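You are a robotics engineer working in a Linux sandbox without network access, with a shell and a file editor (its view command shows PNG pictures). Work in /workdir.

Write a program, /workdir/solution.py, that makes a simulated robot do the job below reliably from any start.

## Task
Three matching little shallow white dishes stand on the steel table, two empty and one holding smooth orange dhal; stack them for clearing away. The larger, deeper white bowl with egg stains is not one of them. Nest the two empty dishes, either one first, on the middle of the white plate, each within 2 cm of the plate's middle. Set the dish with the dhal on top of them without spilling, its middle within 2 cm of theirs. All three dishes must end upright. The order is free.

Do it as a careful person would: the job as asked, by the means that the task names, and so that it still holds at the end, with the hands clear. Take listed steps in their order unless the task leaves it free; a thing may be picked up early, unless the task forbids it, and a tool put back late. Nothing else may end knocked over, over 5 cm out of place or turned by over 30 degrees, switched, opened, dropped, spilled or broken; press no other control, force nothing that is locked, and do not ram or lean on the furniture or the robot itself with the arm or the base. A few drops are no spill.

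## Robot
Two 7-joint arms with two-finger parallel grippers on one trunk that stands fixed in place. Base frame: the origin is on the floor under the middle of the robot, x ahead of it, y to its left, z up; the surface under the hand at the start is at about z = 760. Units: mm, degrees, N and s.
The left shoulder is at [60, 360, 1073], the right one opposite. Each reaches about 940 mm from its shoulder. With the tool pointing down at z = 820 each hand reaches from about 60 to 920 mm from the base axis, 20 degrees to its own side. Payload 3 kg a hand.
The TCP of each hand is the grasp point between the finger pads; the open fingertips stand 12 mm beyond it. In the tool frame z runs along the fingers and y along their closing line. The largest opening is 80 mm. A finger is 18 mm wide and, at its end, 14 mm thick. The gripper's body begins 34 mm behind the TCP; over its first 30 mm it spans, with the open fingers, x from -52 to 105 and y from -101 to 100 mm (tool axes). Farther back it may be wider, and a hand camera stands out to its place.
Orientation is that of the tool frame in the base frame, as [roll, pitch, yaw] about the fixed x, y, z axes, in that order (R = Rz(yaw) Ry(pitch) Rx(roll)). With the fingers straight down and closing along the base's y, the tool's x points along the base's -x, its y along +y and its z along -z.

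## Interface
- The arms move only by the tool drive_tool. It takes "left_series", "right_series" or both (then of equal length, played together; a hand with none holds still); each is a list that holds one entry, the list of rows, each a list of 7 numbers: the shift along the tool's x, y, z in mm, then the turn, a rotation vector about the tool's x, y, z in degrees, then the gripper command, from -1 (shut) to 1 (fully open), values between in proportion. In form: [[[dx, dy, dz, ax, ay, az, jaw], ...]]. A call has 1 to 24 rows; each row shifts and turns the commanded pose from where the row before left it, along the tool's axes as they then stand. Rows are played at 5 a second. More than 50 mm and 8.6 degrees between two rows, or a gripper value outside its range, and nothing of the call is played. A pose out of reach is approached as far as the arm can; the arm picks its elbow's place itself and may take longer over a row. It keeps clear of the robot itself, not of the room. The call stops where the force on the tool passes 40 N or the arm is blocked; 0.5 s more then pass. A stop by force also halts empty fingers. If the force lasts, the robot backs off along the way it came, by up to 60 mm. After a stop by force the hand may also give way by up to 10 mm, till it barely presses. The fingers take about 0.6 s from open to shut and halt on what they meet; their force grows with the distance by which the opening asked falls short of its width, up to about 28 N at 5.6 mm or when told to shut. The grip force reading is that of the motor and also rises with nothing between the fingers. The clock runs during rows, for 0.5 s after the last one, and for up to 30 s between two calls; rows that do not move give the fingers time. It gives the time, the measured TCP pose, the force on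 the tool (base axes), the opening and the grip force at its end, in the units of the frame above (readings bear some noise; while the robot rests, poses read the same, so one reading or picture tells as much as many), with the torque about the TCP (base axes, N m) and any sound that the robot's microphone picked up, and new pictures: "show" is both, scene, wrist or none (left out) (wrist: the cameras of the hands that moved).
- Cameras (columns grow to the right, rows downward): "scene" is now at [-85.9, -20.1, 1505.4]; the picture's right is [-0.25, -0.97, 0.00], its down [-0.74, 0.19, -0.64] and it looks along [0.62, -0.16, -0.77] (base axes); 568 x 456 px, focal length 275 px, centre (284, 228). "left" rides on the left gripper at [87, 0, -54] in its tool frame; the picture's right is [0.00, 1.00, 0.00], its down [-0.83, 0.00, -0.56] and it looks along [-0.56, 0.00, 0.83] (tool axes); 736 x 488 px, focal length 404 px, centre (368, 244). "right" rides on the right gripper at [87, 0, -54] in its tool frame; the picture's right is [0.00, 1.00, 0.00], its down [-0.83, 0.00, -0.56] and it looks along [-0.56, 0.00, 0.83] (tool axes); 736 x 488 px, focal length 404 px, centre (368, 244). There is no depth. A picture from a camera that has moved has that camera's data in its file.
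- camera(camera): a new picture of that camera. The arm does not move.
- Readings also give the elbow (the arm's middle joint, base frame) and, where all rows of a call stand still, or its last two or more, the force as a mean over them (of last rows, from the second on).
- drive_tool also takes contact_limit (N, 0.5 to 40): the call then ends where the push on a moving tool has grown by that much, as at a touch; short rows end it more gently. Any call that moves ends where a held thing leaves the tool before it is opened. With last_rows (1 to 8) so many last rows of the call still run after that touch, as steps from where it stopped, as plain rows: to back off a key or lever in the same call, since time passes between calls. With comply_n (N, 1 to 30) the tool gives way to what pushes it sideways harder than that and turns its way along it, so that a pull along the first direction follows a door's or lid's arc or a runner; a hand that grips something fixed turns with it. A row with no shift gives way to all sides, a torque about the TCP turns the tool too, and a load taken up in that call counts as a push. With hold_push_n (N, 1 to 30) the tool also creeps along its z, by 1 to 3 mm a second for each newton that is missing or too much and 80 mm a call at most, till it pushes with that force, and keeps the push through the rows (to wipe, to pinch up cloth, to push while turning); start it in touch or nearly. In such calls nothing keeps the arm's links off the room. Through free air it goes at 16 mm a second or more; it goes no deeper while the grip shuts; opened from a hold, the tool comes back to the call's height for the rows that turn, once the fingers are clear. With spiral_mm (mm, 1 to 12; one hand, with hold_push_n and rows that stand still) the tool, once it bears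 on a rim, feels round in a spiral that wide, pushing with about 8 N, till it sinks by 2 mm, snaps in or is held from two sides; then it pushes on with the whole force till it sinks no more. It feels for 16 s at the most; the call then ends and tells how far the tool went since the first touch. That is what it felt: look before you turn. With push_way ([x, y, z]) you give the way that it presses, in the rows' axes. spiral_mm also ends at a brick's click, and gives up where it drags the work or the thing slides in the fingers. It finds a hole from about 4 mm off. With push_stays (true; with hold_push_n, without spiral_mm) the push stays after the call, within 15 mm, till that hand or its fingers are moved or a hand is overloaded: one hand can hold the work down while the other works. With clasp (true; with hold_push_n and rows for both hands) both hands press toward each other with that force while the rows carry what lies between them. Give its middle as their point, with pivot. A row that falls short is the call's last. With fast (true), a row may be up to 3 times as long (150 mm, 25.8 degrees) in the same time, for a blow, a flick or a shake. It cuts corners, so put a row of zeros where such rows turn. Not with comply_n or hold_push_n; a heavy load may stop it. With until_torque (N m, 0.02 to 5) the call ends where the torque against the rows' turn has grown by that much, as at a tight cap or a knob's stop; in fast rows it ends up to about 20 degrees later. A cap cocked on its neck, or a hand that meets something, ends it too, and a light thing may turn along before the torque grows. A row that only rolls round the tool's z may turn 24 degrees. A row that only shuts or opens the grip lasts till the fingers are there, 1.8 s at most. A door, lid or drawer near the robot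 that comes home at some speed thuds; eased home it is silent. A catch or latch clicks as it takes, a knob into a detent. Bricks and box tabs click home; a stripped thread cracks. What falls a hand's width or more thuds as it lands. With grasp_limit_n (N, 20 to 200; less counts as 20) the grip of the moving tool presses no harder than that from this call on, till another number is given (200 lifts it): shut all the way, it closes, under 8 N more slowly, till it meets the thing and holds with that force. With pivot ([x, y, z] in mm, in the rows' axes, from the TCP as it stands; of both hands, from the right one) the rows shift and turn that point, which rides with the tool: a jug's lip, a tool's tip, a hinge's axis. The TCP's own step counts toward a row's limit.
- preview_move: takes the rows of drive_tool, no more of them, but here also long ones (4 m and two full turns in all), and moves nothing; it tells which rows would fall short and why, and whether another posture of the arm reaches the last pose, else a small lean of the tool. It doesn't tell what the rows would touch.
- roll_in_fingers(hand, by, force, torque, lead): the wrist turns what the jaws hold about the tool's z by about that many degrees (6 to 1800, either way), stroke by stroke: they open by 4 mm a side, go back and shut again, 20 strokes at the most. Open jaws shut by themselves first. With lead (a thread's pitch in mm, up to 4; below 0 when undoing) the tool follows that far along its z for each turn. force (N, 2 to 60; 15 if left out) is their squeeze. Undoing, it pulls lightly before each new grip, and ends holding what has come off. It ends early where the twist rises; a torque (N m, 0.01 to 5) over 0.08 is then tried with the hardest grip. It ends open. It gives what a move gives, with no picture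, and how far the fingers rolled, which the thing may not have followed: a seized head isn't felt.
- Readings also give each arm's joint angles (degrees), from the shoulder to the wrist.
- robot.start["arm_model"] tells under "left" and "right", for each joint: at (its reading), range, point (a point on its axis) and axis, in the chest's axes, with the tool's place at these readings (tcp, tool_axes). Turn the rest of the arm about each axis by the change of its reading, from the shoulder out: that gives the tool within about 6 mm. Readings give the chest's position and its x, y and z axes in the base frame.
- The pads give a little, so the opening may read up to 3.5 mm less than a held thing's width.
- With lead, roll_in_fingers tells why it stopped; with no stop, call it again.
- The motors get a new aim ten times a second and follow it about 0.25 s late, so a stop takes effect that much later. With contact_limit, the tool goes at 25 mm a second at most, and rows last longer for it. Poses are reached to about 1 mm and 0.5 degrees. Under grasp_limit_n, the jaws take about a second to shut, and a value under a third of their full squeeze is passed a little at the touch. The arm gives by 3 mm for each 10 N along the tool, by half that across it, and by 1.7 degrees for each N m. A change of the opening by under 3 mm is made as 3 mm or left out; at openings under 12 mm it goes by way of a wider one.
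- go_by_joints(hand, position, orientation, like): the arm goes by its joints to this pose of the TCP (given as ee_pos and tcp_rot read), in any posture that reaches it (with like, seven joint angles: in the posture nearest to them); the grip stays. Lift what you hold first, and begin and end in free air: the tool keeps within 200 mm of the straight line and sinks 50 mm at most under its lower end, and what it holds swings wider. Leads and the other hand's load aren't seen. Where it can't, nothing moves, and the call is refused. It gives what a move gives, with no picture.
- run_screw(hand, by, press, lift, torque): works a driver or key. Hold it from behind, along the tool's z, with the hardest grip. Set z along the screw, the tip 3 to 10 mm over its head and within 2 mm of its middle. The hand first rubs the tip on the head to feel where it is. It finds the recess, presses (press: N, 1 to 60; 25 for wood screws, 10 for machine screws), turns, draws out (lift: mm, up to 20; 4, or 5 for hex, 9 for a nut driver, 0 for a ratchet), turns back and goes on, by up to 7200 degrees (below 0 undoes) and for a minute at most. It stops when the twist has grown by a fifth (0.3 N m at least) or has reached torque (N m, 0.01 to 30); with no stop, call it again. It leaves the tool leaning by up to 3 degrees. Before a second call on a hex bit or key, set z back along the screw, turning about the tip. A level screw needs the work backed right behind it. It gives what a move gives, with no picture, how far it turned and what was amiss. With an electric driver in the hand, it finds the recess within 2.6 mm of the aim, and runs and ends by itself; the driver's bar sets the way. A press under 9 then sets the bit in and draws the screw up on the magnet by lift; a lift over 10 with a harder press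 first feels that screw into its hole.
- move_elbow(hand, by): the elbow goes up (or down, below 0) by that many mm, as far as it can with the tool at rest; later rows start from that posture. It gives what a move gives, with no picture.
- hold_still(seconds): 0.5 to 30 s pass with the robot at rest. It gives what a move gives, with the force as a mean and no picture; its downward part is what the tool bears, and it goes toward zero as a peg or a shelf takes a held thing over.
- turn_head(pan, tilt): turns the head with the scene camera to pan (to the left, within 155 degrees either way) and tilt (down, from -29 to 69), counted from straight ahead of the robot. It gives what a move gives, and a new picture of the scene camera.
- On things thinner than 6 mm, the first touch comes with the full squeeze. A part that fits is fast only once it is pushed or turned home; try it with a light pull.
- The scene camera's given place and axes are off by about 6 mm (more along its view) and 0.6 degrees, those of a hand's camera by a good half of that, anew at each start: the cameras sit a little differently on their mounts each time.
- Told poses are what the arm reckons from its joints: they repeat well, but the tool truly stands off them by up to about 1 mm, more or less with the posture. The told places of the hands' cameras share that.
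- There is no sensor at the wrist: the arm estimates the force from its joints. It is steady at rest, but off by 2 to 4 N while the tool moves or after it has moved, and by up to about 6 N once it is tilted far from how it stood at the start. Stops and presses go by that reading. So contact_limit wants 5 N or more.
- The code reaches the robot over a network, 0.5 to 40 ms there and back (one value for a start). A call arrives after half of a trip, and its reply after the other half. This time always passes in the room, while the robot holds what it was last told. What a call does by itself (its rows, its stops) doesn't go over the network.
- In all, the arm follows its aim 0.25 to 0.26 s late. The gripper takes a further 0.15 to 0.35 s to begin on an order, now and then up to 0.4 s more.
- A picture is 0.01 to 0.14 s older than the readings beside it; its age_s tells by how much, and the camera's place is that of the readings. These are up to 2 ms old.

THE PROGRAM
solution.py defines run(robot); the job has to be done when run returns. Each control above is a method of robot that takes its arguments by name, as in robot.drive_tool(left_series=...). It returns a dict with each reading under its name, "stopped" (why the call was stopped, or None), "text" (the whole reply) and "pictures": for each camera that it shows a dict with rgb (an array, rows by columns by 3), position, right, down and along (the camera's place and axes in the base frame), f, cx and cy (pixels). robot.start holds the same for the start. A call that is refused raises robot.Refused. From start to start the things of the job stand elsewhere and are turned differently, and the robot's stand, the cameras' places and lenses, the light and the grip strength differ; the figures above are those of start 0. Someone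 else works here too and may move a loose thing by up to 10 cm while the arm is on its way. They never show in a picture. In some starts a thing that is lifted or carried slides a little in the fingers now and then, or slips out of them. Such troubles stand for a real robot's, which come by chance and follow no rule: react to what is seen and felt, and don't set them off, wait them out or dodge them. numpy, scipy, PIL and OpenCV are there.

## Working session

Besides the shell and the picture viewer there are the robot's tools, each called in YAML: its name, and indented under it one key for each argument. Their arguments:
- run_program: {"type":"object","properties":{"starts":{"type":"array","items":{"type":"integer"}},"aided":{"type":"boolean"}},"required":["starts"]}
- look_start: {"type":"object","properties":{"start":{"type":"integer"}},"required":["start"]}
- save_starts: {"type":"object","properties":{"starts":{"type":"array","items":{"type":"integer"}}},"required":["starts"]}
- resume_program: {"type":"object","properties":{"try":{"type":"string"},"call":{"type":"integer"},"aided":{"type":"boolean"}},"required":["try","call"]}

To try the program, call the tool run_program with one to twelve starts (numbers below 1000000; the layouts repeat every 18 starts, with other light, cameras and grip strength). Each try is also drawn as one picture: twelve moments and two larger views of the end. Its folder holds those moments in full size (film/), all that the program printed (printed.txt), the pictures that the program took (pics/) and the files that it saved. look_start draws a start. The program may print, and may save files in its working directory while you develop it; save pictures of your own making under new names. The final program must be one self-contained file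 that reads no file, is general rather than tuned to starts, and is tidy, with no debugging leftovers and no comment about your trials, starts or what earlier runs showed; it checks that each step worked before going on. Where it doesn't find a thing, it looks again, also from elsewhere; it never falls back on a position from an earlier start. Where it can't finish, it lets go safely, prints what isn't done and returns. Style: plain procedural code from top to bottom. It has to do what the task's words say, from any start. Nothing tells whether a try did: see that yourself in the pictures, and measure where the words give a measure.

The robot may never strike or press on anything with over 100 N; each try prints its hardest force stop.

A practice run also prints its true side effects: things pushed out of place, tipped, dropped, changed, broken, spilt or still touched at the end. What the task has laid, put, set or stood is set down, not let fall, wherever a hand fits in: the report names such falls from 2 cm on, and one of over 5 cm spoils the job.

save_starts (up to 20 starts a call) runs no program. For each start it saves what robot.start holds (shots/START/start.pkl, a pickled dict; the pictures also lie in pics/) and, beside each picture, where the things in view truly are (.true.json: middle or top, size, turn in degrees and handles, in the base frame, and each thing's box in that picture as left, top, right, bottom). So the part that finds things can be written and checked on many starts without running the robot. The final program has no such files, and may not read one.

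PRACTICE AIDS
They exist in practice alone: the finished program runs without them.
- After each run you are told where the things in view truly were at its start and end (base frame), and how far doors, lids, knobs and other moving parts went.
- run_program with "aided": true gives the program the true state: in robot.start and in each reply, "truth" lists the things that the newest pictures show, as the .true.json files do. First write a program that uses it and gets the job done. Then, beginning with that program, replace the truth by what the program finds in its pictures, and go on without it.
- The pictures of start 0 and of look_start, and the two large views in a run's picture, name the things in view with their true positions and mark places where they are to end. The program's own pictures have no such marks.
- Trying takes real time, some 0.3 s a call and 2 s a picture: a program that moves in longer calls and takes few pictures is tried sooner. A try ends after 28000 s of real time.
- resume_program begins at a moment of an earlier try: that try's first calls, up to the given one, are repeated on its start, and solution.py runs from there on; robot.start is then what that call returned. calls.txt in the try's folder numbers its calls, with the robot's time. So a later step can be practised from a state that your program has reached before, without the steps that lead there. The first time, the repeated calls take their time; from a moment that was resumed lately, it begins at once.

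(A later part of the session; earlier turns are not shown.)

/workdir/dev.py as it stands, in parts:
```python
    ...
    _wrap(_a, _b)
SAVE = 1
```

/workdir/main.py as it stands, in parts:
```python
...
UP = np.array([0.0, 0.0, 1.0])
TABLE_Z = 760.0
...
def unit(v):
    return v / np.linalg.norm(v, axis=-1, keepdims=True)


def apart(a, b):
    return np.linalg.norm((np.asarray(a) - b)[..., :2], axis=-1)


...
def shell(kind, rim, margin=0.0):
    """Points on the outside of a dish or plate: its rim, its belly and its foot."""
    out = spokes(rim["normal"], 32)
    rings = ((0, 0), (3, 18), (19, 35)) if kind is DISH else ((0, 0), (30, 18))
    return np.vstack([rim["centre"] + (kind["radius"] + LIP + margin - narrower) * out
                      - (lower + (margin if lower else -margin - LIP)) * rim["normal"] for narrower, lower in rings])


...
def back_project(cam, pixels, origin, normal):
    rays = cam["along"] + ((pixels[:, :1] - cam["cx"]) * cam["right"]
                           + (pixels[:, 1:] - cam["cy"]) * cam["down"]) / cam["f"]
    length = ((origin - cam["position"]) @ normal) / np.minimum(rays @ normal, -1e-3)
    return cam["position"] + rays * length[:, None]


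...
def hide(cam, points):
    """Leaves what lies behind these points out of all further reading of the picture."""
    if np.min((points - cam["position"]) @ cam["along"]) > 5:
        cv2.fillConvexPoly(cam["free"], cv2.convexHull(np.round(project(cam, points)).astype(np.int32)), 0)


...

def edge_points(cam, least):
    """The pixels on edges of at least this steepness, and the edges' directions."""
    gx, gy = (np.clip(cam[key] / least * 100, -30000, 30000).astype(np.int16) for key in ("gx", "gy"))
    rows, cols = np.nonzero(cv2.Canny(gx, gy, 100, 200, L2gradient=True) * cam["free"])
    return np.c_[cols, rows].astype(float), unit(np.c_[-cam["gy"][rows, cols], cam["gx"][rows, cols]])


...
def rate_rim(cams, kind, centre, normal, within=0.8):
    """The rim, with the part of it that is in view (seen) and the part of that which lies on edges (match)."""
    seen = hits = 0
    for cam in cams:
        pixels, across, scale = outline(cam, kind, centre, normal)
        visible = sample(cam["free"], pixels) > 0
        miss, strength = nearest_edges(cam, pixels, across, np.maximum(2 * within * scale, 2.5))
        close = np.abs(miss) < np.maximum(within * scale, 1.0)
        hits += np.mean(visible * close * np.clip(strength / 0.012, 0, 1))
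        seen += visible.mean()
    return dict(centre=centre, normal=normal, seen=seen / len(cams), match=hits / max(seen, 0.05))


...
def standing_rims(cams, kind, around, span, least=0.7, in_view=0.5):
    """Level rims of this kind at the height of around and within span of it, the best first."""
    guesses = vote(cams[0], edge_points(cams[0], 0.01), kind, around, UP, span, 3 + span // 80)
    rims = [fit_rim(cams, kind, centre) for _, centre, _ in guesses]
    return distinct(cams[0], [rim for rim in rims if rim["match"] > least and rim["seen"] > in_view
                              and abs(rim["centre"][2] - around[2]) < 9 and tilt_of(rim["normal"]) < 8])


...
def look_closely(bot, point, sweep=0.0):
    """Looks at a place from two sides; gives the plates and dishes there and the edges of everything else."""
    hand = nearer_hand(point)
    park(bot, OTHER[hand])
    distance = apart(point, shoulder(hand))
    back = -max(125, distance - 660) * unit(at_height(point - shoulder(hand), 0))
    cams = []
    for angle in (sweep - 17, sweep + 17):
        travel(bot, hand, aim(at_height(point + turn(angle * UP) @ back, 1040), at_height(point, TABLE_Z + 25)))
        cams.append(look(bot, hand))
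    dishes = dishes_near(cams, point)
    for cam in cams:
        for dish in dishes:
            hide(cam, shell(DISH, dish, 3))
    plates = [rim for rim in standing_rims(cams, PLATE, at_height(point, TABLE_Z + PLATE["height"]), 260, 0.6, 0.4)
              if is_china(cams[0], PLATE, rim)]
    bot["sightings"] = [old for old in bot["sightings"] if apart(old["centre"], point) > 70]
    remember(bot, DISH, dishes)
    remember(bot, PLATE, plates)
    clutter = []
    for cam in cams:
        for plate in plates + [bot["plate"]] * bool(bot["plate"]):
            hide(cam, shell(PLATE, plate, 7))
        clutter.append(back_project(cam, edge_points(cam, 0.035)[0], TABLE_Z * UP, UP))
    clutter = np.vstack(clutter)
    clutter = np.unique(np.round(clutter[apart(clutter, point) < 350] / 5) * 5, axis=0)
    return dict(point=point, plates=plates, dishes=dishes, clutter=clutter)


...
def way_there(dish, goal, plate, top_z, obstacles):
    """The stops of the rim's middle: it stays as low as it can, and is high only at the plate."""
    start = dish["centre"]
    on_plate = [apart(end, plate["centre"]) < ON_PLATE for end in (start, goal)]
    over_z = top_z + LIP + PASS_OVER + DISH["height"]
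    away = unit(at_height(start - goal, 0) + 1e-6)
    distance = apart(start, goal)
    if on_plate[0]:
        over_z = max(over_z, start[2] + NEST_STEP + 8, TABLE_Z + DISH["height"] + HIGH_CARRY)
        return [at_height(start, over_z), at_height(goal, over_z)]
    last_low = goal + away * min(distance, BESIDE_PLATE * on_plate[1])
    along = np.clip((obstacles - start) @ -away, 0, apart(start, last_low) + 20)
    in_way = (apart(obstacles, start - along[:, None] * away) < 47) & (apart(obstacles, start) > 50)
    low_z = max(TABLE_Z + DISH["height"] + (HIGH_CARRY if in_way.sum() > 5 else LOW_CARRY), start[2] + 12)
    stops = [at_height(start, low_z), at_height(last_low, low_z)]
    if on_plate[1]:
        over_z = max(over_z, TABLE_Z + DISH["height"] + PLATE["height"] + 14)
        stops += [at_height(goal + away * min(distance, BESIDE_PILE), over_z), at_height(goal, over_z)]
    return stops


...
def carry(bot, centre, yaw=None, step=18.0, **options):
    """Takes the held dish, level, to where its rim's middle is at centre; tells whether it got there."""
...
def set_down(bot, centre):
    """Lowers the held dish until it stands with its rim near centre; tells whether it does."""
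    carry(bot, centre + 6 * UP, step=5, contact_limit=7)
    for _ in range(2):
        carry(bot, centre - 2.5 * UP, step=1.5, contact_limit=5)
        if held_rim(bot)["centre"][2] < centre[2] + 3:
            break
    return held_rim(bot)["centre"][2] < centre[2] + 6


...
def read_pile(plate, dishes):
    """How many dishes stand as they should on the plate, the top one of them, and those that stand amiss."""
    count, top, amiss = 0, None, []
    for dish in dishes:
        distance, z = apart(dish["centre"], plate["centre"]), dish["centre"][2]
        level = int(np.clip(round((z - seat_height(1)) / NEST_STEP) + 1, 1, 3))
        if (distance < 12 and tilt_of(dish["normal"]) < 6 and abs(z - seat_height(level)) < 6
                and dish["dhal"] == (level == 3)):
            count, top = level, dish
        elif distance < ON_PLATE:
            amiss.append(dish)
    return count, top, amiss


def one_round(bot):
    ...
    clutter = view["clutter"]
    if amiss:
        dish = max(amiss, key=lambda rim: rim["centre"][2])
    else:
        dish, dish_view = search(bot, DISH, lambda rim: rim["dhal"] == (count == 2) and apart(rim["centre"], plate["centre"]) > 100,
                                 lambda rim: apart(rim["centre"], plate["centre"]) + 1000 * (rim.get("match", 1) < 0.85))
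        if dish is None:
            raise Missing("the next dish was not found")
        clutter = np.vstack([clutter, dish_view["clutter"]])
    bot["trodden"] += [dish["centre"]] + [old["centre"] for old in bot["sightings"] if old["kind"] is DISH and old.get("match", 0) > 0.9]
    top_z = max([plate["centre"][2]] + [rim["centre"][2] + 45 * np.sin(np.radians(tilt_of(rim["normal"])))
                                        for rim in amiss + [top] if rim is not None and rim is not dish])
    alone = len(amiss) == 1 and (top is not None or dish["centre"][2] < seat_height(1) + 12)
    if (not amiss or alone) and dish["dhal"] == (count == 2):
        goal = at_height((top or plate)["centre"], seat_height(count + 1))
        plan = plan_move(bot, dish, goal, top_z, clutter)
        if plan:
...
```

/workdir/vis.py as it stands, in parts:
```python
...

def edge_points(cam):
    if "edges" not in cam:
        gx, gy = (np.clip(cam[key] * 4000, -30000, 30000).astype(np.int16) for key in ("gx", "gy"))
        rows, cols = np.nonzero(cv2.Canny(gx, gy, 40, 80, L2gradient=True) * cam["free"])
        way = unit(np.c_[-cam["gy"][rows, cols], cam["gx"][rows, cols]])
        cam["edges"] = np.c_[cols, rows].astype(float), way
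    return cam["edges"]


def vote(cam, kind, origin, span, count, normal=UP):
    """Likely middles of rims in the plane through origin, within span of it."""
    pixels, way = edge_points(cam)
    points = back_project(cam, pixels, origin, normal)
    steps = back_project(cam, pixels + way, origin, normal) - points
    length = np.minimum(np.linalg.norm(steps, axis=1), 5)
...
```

View /workdir/m.png

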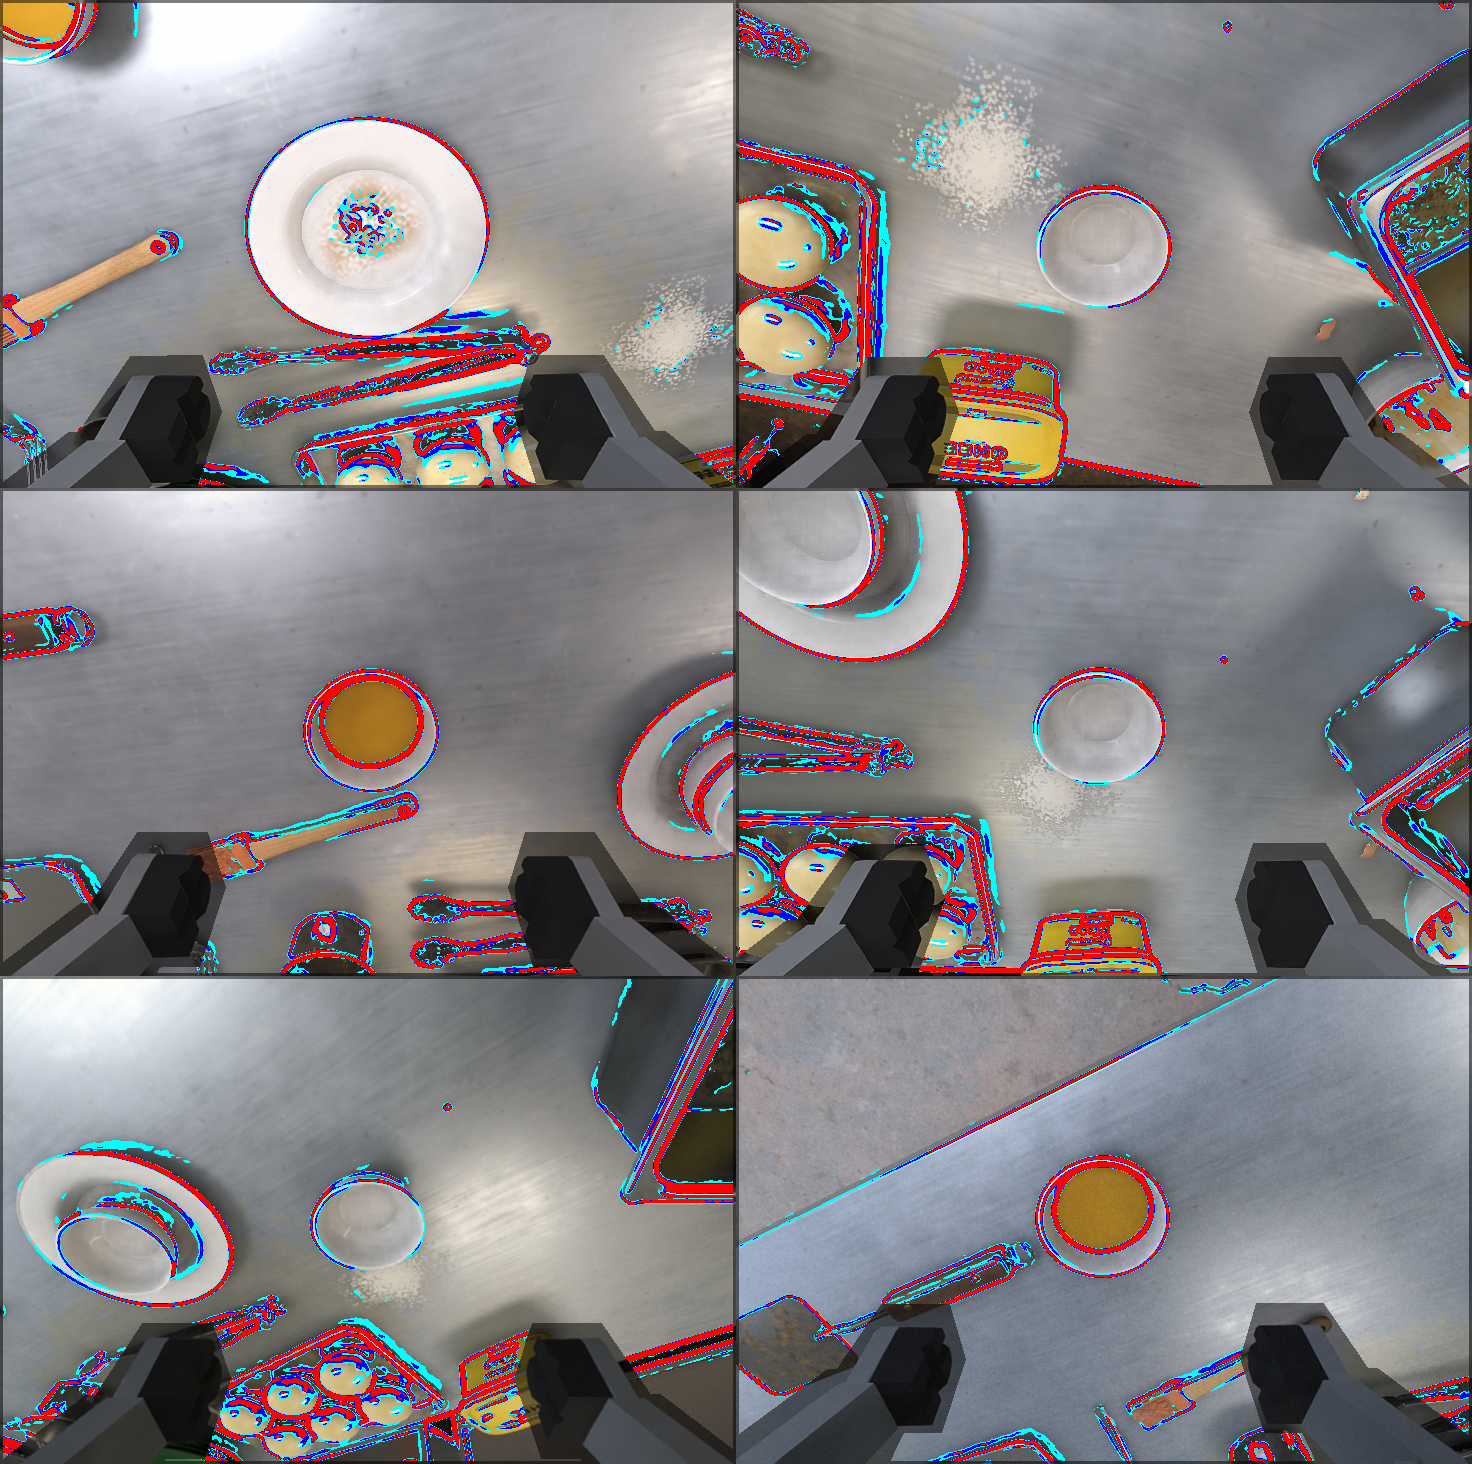

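```bash
cd /workdir && python3 - <<'E'
s=open('main.py').read()
s=s.replace('''def edge_points(cam, least):
    """The pixels on edges of at least this steepness, and the edges' directions."""
    gx, gy = (np.clip(cam[key] / least * 100, -30000, 30000).astype(np.int16) for key in ("gx", "gy"))
    rows, cols = np.nonzero(cv2.Canny(gx, gy, 100, 200, L2gradient=True) * cam["free"])
    return np.c_[cols, rows].astype(float), unit(np.c_[-cam["gy"][rows, cols], cam["gx"][rows, cols]])
''','''def edge_points(cam):
    """The pixels on edges, faint ones too, and the edges' directions."""
    gx, gy = ((cam[key] * 10000).astype(np.int16) for key in ("gx", "gy"))
    rows, cols = np.nonzero(cv2.Canny(gx, gy, 100, 200, L2gradient=True) * cam["free"])
    return np.c_[cols, rows].astype(float), unit(np.c_[-cam["gy"][rows, cols], cam["gx"][rows, cols]])


def clutter_in(cam):
    """Places on the table where the picture shows edges of things; those of shadows and dust are too soft."""
    colour = cv2.GaussianBlur(np.log(cam["rgb"].astype(np.float32) + 10), (0, 0), 1.6)
    steepness = sum(np.hypot(*np.gradient(layer)) for layer in (colour.min(axis=2), colour[..., 0] - colour[..., 2]))
    rows, cols = np.nonzero(steepness * cam["free"] > 0.09)
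    return back_project(cam, np.c_[cols, rows], TABLE_Z * UP, UP)
''')
s=s.replace('edge_points(cams[0], 0.01)','edge_points(cams[0])')
old=s[s.index('    clutter = []\n    for cam in cams:'):s.index('    clutter = np.unique(')]
new='''    for cam in cams:
        for old in bot["sightings"]:
            hide(cam, shell(old["kind"], old, 7))
    clutter = np.vstack([clutter_in(cam) for cam in cams])
'''
s=s.replace(old,new)
s=s.replace('if in_way.sum() > 5 else','if in_way.sum() > 10 else')
s=s.replace('''        clutter = np.vstack([clutter, dish_view["clutter"]])''','''        clutter = np.vstack([clutter[apart(clutter, dish["centre"]) > 100], dish_view["clutter"]])''')
s=s.replace('if (distance < 12 and','if (distance < 15 and')
s=s.replace('carry(bot, centre - 2.5 * UP, step=1.5','carry(bot, centre - 4 * UP, step=1.5')
open('main.py','w').write(s)
d=open('dev.py').read()
d=d.replace('''SAVE = 1''','''SAVE = 1
import sys as _sys
_log = open('log.txt', 'w')
_print = print
def print(*a):
    _print(*a, file=_log, flush=True)
    t = ' '.join(map(str, a))
    if t.startswith(('Look', 'Done', 'Not', 'Giv', 'While', '  !')): _print(t[:200])
''')
open('dev.py','w').write(d)
E
cat main.py dev.py > solution.py && python3 -c "import solution"; rm -f log.txt
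```

```text
(no output)
```

run_program:
  starts: [1,2,3,4,5,6,7,10]

```text
start 1: the program ran to its end; ended at 146 s after 103 calls; force stops 0; side effects: none; picture: runs/013_start1/film.png
truly, at the start (base frame, mm): dhal dish middle [821.0, 146.0, 778.0], turned 166.0 degrees; used plate middle [762.0, -96.0, 770.0], turned 85.0 degrees; dhal dish middle [518.0, 105.0, 778.0], turned -8.0 degrees; dhal dish middle [510.0, -129.0, 778.0], turned -7.0 degrees; egg middle [504.0, 512.0, 856.0], turned 1.0 degrees; egg middle [524.0, 493.0, 820.0], turned -7.0 degrees; dough crumb middle [670.0, 315.0, 761.0], turned -90.0 degrees; egg middle [552.0, 481.0, 785.0], turned -166.0 degrees; egg middle [599.0, 481.0, 785.0], turned 173.0 degrees; egg middle [641.0, 469.0, 785.0], turned 87.0 degrees; egg middle [562.0, 544.0, 820.0], turned 135.0 degrees; egg middle [534.0, 571.0, 840.0], turned -20.0 degrees; egg middle [579.0, 523.0, 785.0], turned 149.0 degrees; egg middle [532.0, 528.0, 785.0], turned 104.0 degrees; egg middle [627.0, 519.0, 786.0], turned -135.0 degrees; steel basin middle [604.0, 561.0, 822.0], turned -90.0 degrees
truly, at the end (base frame, mm): dhal dish middle [762.0, -95.0, 784.0], turned 152.0 degrees; used plate middle [762.0, -96.0, 770.0], turned 85.0 degrees; dhal dish middle [762.0, -95.0, 804.0], turned -21.0 degrees; dhal dish middle [764.0, -96.0, 824.0], turned -16.0 degrees; egg middle [504.0, 512.0, 856.0], turned 1.0 degrees; egg middle [534.0, 571.0, 840.0], turned -20.0 degrees; egg middle [562.0, 544.0, 820.0], turned 135.0 degrees; egg middle [522.0, 633.0, 826.0], turned 90.0 degrees; steel turner middle [550.0, -600.0, 770.0], turned -90.0 degrees; egg middle [565.0, 609.0, 820.0], turned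 -18.0 degrees; egg middle [599.0, 481.0, 785.0], turned 173.0 degrees; steel basin middle [604.0, 561.0, 822.0], turned -90.0 degrees; egg middle [559.0, 659.0, 827.0], turned 163.0 degrees; egg middle [603.0, 564.0, 786.0], turned 80.0 degrees; egg middle [627.0, 519.0, 786.0], turned -135.0 degrees; egg middle [641.0, 469.0, 785.0], turned 87.0 degrees
Done: the three dishes are stacked on the plate, the dhal on top.

start 2: the program ran to its end; ended at 171 s after 119 calls; force stops 0; side effects: none; picture: runs/013_start2/film.png
truly, at the start (base frame, mm): dhal dish middle [693.0, 218.0, 778.0], turned -153.0 degrees; used plate middle [599.0, -12.0, 770.0], turned 176.0 degrees; dhal dish middle [351.0, 190.0, 778.0], turned -177.0 degrees; dhal dish middle [439.0, -216.0, 778.0], turned -106.0 degrees; dough crumb middle [520.0, 365.0, 761.0], turned -90.0 degrees; dough crumb middle [541.0, 364.0, 761.0], turned -90.0 degrees; fried crumb middle [595.0, 421.0, 761.0], turned -90.0 degrees; egg middle [354.0, 562.0, 856.0], turned 1.0 degrees; oil brush middle [600.0, -295.0, 766.0], turned -78.0 degrees; steel tongs middle [745.0, -76.0, 775.0], turned -93.0 degrees; egg middle [528.0, 560.0, 785.0], turned 119.0 degrees; egg middle [477.0, 569.0, 786.0], turned -135.0 degrees; egg middle [429.0, 573.0, 785.0], turned 149.0 degrees; egg middle [413.0, 594.0, 820.0], turned 135.0 degrees; blue paper slip middle [636.0, 485.0, 760.0], its own corners [[629.0, 515.0, 760.0], [618.0, 459.0, 760.0], [643.0, 455.0, 760.0], [654.0, 511.0, 760.0]], 100% lying open; square steel pan middle [690.0, 476.0, 810.0], turned -124.0 degrees
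truly, at the end (base frame, mm): dhal dish middle [599.0, -13.0, 784.0], turned -138.0 degrees; used plate middle [599.0, -12.0, 770.0], turned 176.0 degrees; dhal dish middle [600.0, -11.0, 804.0], turned -163.0 degrees; dhal dish middle [600.0, -11.0, 824.0], turned -76.0 degrees; steel turner middle [400.0, -550.0, 770.0], turned -90.0 degrees; steel basin middle [454.0, 611.0, 822.0], turned -90.0 degrees; egg middle [409.0, 709.0, 827.0], turned 163.0 degrees; egg middle [460.0, 720.0, 838.0], turned -32.0 degrees; egg middle [506.0, 706.0, 823.0], turned 155.0 degrees; oil brush middle [600.0, -295.0, 766.0], turned -78.0 degrees
Done: the three dishes are stacked on the plate, the dhal on top.

start 3: the program ran to its end; ended at 159 s after 109 calls; force stops 0; side effects: none; picture: runs/013_start3/film.png
truly, at the start (base frame, mm): dhal dish middle [750.0, 100.0, 778.0], turned -90.0 degrees; used plate middle [726.0, -54.0, 770.0], turned -82.0 degrees; dhal dish middle [515.0, -15.0, 778.0], turned 45.0 degrees; dhal dish middle [533.0, -284.0, 778.0], turned 48.0 degrees; egg middle [504.0, 462.0, 856.0], turned 1.0 degrees; egg middle [524.0, 443.0, 820.0], turned -7.0 degrees; dough crumb middle [670.0, 265.0, 761.0], turned -90.0 degrees; egg middle [552.0, 431.0, 785.0], turned -166.0 degrees; egg middle [599.0, 431.0, 785.0], turned 173.0 degrees; egg middle [641.0, 419.0, 785.0], turned 87.0 degrees; egg middle [562.0, 494.0, 820.0], turned 135.0 degrees; egg middle [534.0, 521.0, 840.0], turned -20.0 degrees; egg middle [579.0, 473.0, 785.0], turned 149.0 degrees; egg middle [532.0, 478.0, 785.0], turned 104.0 degrees; egg middle [627.0, 469.0, 786.0], turned -135.0 degrees; steel basin middle [604.0, 511.0, 822.0],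 turned -90.0 degrees
truly, at the end (base frame, mm): dhal dish middle [725.0, -53.0, 784.0], turned -104.0 degrees; used plate middle [726.0, -54.0, 770.0], turned -82.0 degrees; dhal dish middle [726.0, -53.0, 804.0], turned 60.0 degrees; dhal dish middle [727.0, -51.0, 824.0], turned 79.0 degrees; egg middle [504.0, 462.0, 856.0], turned 1.0 degrees; egg middle [534.0, 521.0, 840.0], turned -20.0 degrees; egg middle [562.0, 494.0, 820.0], turned 135.0 degrees; egg middle [522.0, 583.0, 826.0], turned 90.0 degrees; egg middle [565.0, 559.0, 820.0], turned -18.0 degrees; egg middle [559.0, 609.0, 827.0], turned 163.0 degrees; steel basin middle [604.0, 511.0, 822.0], turned -90.0 degrees; egg middle [611.0, 579.0, 822.0], turned 93.0 degrees; egg middle [603.0, 514.0, 786.0], turned 80.0 degrees; steel turner middle [550.0, -650.0, 770.0], turned -90.0 degrees; egg middle [610.0, 620.0, 838.0], turned -32.0 degrees; egg middle [627.0, 469.0, 786.0], turned -135.0 degrees
Done: the three dishes are stacked on the plate, the dhal on top.

start 4: the program ran to its end; ended at 151 s after 105 calls; force stops 0; side effects: none; picture: runs/013_start4/film.png
truly, at the start (base frame, mm): dhal dish middle [776.0, 135.0, 778.0], turned 35.0 degrees; used plate middle [754.0, -73.0, 770.0], turned 2.0 degrees; dhal dish middle [574.0, 119.0, 778.0], turned -37.0 degrees; dhal dish middle [537.0, -54.0, 778.0], turned -140.0 degrees; dough crumb middle [670.0, 315.0, 761.0], turned -90.0 degrees; egg middle [504.0, 512.0, 856.0], turned 1.0 degrees; egg middle [562.0, 544.0, 820.0], turned 135.0 degrees; egg middle [534.0, 571.0, 840.0], turned -20.0 degrees; egg middle [627.0, 519.0, 786.0], turned -135.0 degrees; steel basin middle [604.0, 561.0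, 822.0], turned -90.0 degrees; egg middle [678.0, 510.0, 785.0], turned 119.0 degrees; oil brush middle [750.0, -345.0, 766.0], turned -78.0 degrees; egg middle [658.0, 551.0, 785.0], turned 64.0 degrees; egg middle [565.0, 609.0, 820.0], turned -18.0 degrees; egg middle [522.0, 633.0, 826.0], turned 90.0 degrees; egg middle [708.0, 551.0, 789.0], turned -160.0 degrees
truly, at the end (base frame, mm): dhal dish middle [755.0, -71.0, 784.0], turned 34.0 degrees; used plate middle [754.0, -73.0, 770.0], turned 2.0 degrees; dhal dish middle [756.0, -72.0, 804.0], turned -40.0 degrees; dhal dish middle [756.0, -72.0, 824.0], turned -89.0 degrees; egg middle [504.0, 512.0, 856.0], turned 1.0 degrees; egg middle [534.0, 571.0, 840.0], turned -20.0 degrees; egg middle [562.0, 544.0, 820.0], turned 135.0 degrees; egg middle [522.0, 633.0, 826.0], turned 90.0 degrees; steel turner middle [550.0, -600.0, 770.0], turned -90.0 degrees; steel basin middle [604.0, 561.0, 822.0], turned -90.0 degrees; egg middle [559.0, 659.0, 827.0], turned 163.0 degrees; egg middle [627.0, 519.0, 786.0], turned -135.0 degrees; egg middle [611.0, 629.0, 822.0], turned 93.0 degrees; egg middle [610.0, 670.0, 838.0], turned -32.0 degrees; egg middle [658.0, 551.0, 785.0], turned 64.0 degrees
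Done: the three dishes are stacked on the plate, the dhal on top.

start 5: the program ran to its end; ended at 195 s after 133 calls; force stops 0; side effects: none; picture: runs/013_start5/film.png
truly, at the start (base frame, mm): dhal dish middle [785.0, 150.0, 778.0], turned 99.0 degrees; used plate middle [715.0, -138.0, 770.0], turned 88.0 degrees; dhal dish middle [537.0, 63.0, 778.0], turned 23.0 degrees; dhal dish middle [515.0, -222.0, 778.0], turned 19.0 degrees; dough crumb middle [670.0, 315.0, 761.0], turned -90.0 degrees; dough crumb middle [691.0, 314.0, 761.0], turned -90.0 degrees; egg middle [504.0, 512.0, 856.0], turned 1.0 degrees; egg middle [524.0, 493.0, 820.0], turned -7.0 degrees; egg middle [641.0, 469.0, 785.0], turned 87.0 degrees; egg middle [599.0, 481.0, 785.0], turned 173.0 degrees; egg middle [552.0, 481.0, 785.0], turned -166.0 degrees; egg middle [562.0, 544.0, 820.0], turned 135.0 degrees; egg middle [627.0, 519.0, 786.0], turned -135.0 degrees; egg middle [678.0, 510.0, 785.0], turned 119.0 degrees; egg middle [579.0, 523.0, 785.0], turned 149.0 degrees; egg middle [534.0, 571.0, 840.0], turned -20.0 degrees
truly, at the end (base frame, mm): dhal dish middle [716.0, -138.0, 784.0], turned 99.0 degrees; used plate middle [715.0, -138.0, 770.0], turned 88.0 degrees; dhal dish middle [715.0, -139.0, 804.0], turned 25.0 degrees; dhal dish middle [715.0, -135.0, 824.0], turned 49.0 degrees; egg middle [504.0, 512.0, 856.0], turned 1.0 degrees; egg middle [534.0, 571.0, 840.0], turned -20.0 degrees; egg middle [562.0, 544.0, 820.0], turned 135.0 degrees; steel turner middle [550.0, -600.0, 770.0], turned -90.0 degrees; egg middle [565.0, 609.0, 820.0], turned -18.0 degrees; steel basin middle [604.0, 561.0, 822.0], turned -90.0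 degrees; egg middle [559.0, 659.0, 827.0], turned 163.0 degrees; egg middle [627.0, 519.0, 786.0], turned -135.0 degrees; egg middle [611.0, 629.0, 822.0], turned 93.0 degrees; egg middle [610.0, 670.0, 838.0], turned -32.0 degrees
Looking again: the dish is no longer where it was
Done: the three dishes are stacked on the plate, the dhal on top.

start 6: the program ran to its end; ended at 171 s after 116 calls; force stops 0; side effects: none; picture: runs/013_start6/film.png
truly, at the start (base frame, mm): dhal dish middle [759.0, 72.0, 778.0], turned -140.0 degrees; used plate middle [740.0, -144.0, 770.0], turned 114.0 degrees; dhal dish middle [519.0, -7.0, 778.0], turned 29.0 degrees; dhal dish middle [495.0, -385.0, 778.0], turned -8.0 degrees; dough crumb middle [670.0, 265.0, 761.0], turned -90.0 degrees; dough crumb middle [691.0, 264.0, 761.0], turned -90.0 degrees; fried crumb middle [745.0, 321.0, 761.0], turned -90.0 degrees; egg middle [504.0, 462.0, 856.0], turned 1.0 degrees; oil brush middle [750.0, -395.0, 766.0], turned -78.0 degrees; square steel pan middle [840.0, 376.0, 810.0], turned -124.0 degrees; egg middle [678.0, 460.0, 785.0], turned 119.0 degrees; egg middle [627.0, 469.0, 786.0], turned -135.0 degrees; blue paper slip middle [786.0, 385.0, 760.0], its own corners [[779.0, 415.0, 760.0], [768.0, 359.0, 760.0], [793.0, 355.0, 760.0], [804.0, 411.0, 760.0]], 100% lying open; egg middle [562.0, 494.0, 820.0], turned 135.0 degrees; steel basin middle [603.0, 511.0, 822.0], turned -90.0 degrees; egg middle [533.0, 521.0, 840.0], turned -20.0 degrees
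truly, at the end (base frame, mm): dhal dish middle [739.0, -144.0, 784.0], turned -140.0 degrees; used plate middle [740.0, -144.0, 770.0], turned 114.0 degrees; dhal dish middle [740.0, -142.0, 804.0], turned 28.0 degrees; dhal dish middle [740.0, -143.0, 824.0], turned 36.0 degrees; egg middle [504.0, 462.0, 856.0], turned 1.0 degrees; egg middle [533.0, 521.0, 840.0], turned -20.0 degrees; egg middle [562.0, 494.0, 820.0], turned 135.0 degrees; egg middle [522.0, 583.0, 826.0], turned 90.0 degrees; egg middle [565.0, 559.0, 820.0], turned -18.0 degrees; egg middle [558.0, 609.0, 827.0], turned 163.0 degrees; egg middle [579.0, 473.0, 785.0], turned 149.0 degrees; steel basin middle [603.0, 511.0, 822.0], turned -90.0 degrees; egg middle [599.0, 431.0, 785.0], turned 173.0 degrees; steel turner middle [550.0, -650.0, 770.0], turned -90.0 degrees; egg middle [610.0, 579.0, 822.0], turned 93.0 degrees; egg middle [603.0, 514.0, 786.0], turned 80.0 degrees
Done: the three dishes are stacked on the plate, the dhal on top.

start 7: the program ran to its end; ended at 185 s after 132 calls; force stops 0; side effects: none; picture: runs/013_start7/film.png
truly, at the start (base frame, mm): dhal dish middle [812.0, 91.0, 778.0], turned 15.0 degrees; used plate middle [680.0, -100.0, 770.0], turned -90.0 degrees; dhal dish middle [494.0, 8.0, 778.0], turned 12.0 degrees; dhal dish middle [455.0, -238.0, 778.0], turned -169.0 degrees; oil brush middle [700.0, -395.0, 766.0], turned -78.0 degrees; dough crumb middle [620.0, 265.0, 761.0], turned -90.0 degrees; dough crumb middle [641.0, 264.0, 761.0], turned -90.0 degrees; fried crumb middle [695.0, 321.0, 761.0], turned -90.0 degrees; egg middle [454.0, 462.0, 856.0], turned 1.0 degrees; egg middle [549.0, 431.0, 785.0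], turned 173.0 degrees; steel oil dish middle [840.0, -390.0, 784.0], turned -90.0 degrees; egg middle [512.0, 494.0, 820.0], turned 135.0 degrees; egg middle [628.0, 460.0, 785.0], turned 119.0 degrees; egg middle [577.0, 469.0, 786.0], turned -135.0 degrees; square steel pan middle [790.0, 376.0, 810.0], turned -124.0 degrees; steel tongs middle [845.0, -176.0, 775.0], turned -93.0 degrees
truly, at the end (base frame, mm): dhal dish middle [680.0, -98.0, 784.0], turned -9.0 degrees; used plate middle [680.0, -100.0, 770.0], turned -90.0 degrees; dhal dish middle [680.0, -98.0, 804.0], turned -1.0 degrees; dhal dish middle [679.0, -99.0, 824.0], turned 148.0 degrees; egg middle [454.0, 462.0, 856.0], turned 1.0 degrees; egg middle [484.0, 521.0, 840.0], turned -20.0 degrees; egg middle [449.0, 540.0, 823.0], turned -55.0 degrees; egg middle [512.0, 494.0, 820.0], turned 135.0 degrees; egg middle [472.0, 583.0, 826.0], turned 90.0 degrees; egg middle [502.0, 431.0, 785.0], turned -166.0 degrees; egg middle [515.0, 559.0, 820.0], turned -18.0 degrees; steel basin middle [554.0, 511.0, 822.0], turned -90.0 degrees; egg middle [529.0, 473.0, 785.0], turned 149.0 degrees; egg middle [509.0, 609.0, 827.0], turned 163.0 degrees; egg middle [549.0, 431.0, 785.0], turned 173.0 degrees; egg middle [561.0, 579.0, 822.0], turned 93.0 degrees
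Looking again: the dish is no longer where it was
Done: the three dishes are stacked on the plate, the dhal on top.

start 10: the program ran to its end; ended at 193 s after 131 calls; force stops 0; side effects: none; picture: runs/013_start10/film.png
truly, at the start (base frame, mm): dhal dish middle [815.0, 158.0, 778.0], turned -153.0 degrees; used plate middle [695.0, -33.0, 770.0], turned 1.0 degrees; dhal dish middle [492.0, 43.0, 778.0], turned -79.0 degrees; dhal dish middle [491.0, -184.0, 778.0], turned -10.0 degrees; dough crumb middle [620.0, 315.0, 761.0], turned -90.0 degrees; dough crumb middle [641.0, 314.0, 761.0], turned -90.0 degrees; oil brush middle [700.0, -345.0, 766.0], turned -78.0 degrees; fried crumb middle [695.0, 371.0, 761.0], turned -90.0 degrees; egg middle [454.0, 512.0, 856.0], turned 1.0 degrees; steel oil dish middle [840.0, -340.0, 784.0], turned -90.0 degrees; steel tongs middle [845.0, -126.0, 775.0], turned -93.0 degrees; egg middle [512.0, 544.0, 820.0], turned 135.0 degrees; egg middle [577.0, 519.0, 786.0], turned -135.0 degrees; egg middle [628.0, 510.0, 785.0], turned 119.0 degrees; egg middle [484.0, 571.0, 840.0], turned -20.0 degrees; blue paper slip middle [736.0, 435.0, 760.0], its own corners [[729.0, 465.0, 760.0], [718.0, 409.0, 760.0], [743.0, 405.0, 760.0], [754.0, 461.0, 760.0]], 100% lying open
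truly, at the end (base frame, mm): dhal dish middle [695.0, -31.0, 784.0], turned 178.0 degrees; used plate middle [695.0, -33.0, 770.0], turned 1.0 degrees; dhal dish middle [695.0, -31.0, 804.0], turned -62.0 degrees; dhal dish middle [694.0, -31.0, 824.0], turned 6.0 degrees; egg middle [454.0, 512.0, 856.0], turned 1.0 degrees; egg middle [484.0, 571.0, 840.0], turned -20.0 degrees; egg middle [449.0, 590.0, 823.0], turned -55.0 degrees; egg middle [512.0, 544.0, 820.0], turned 135.0 degrees; egg middle [472.0, 633.0, 826.0], turned 90.0 degrees; egg middle [515.0, 609.0, 820.0], turned -18.0 degrees; steel basin middle [554.0, 561.0, 822.0], turned -90.0 degrees; steel turner middle [500.0, -600.0, 770.0], turned -90.0 degrees; egg middle [509.0, 659.0, 827.0], turned 163.0 degrees; egg middle [577.0, 519.0, 786.0], turned -135.0 degrees; egg middle [553.0, 564.0, 786.0], turned 80.0 degrees; egg middle [561.0, 629.0, 822.0], turned 93.0 degrees
Looking again: the dish is no longer where it was
Done: the three dishes are stacked on the plate, the dhal on top.
```

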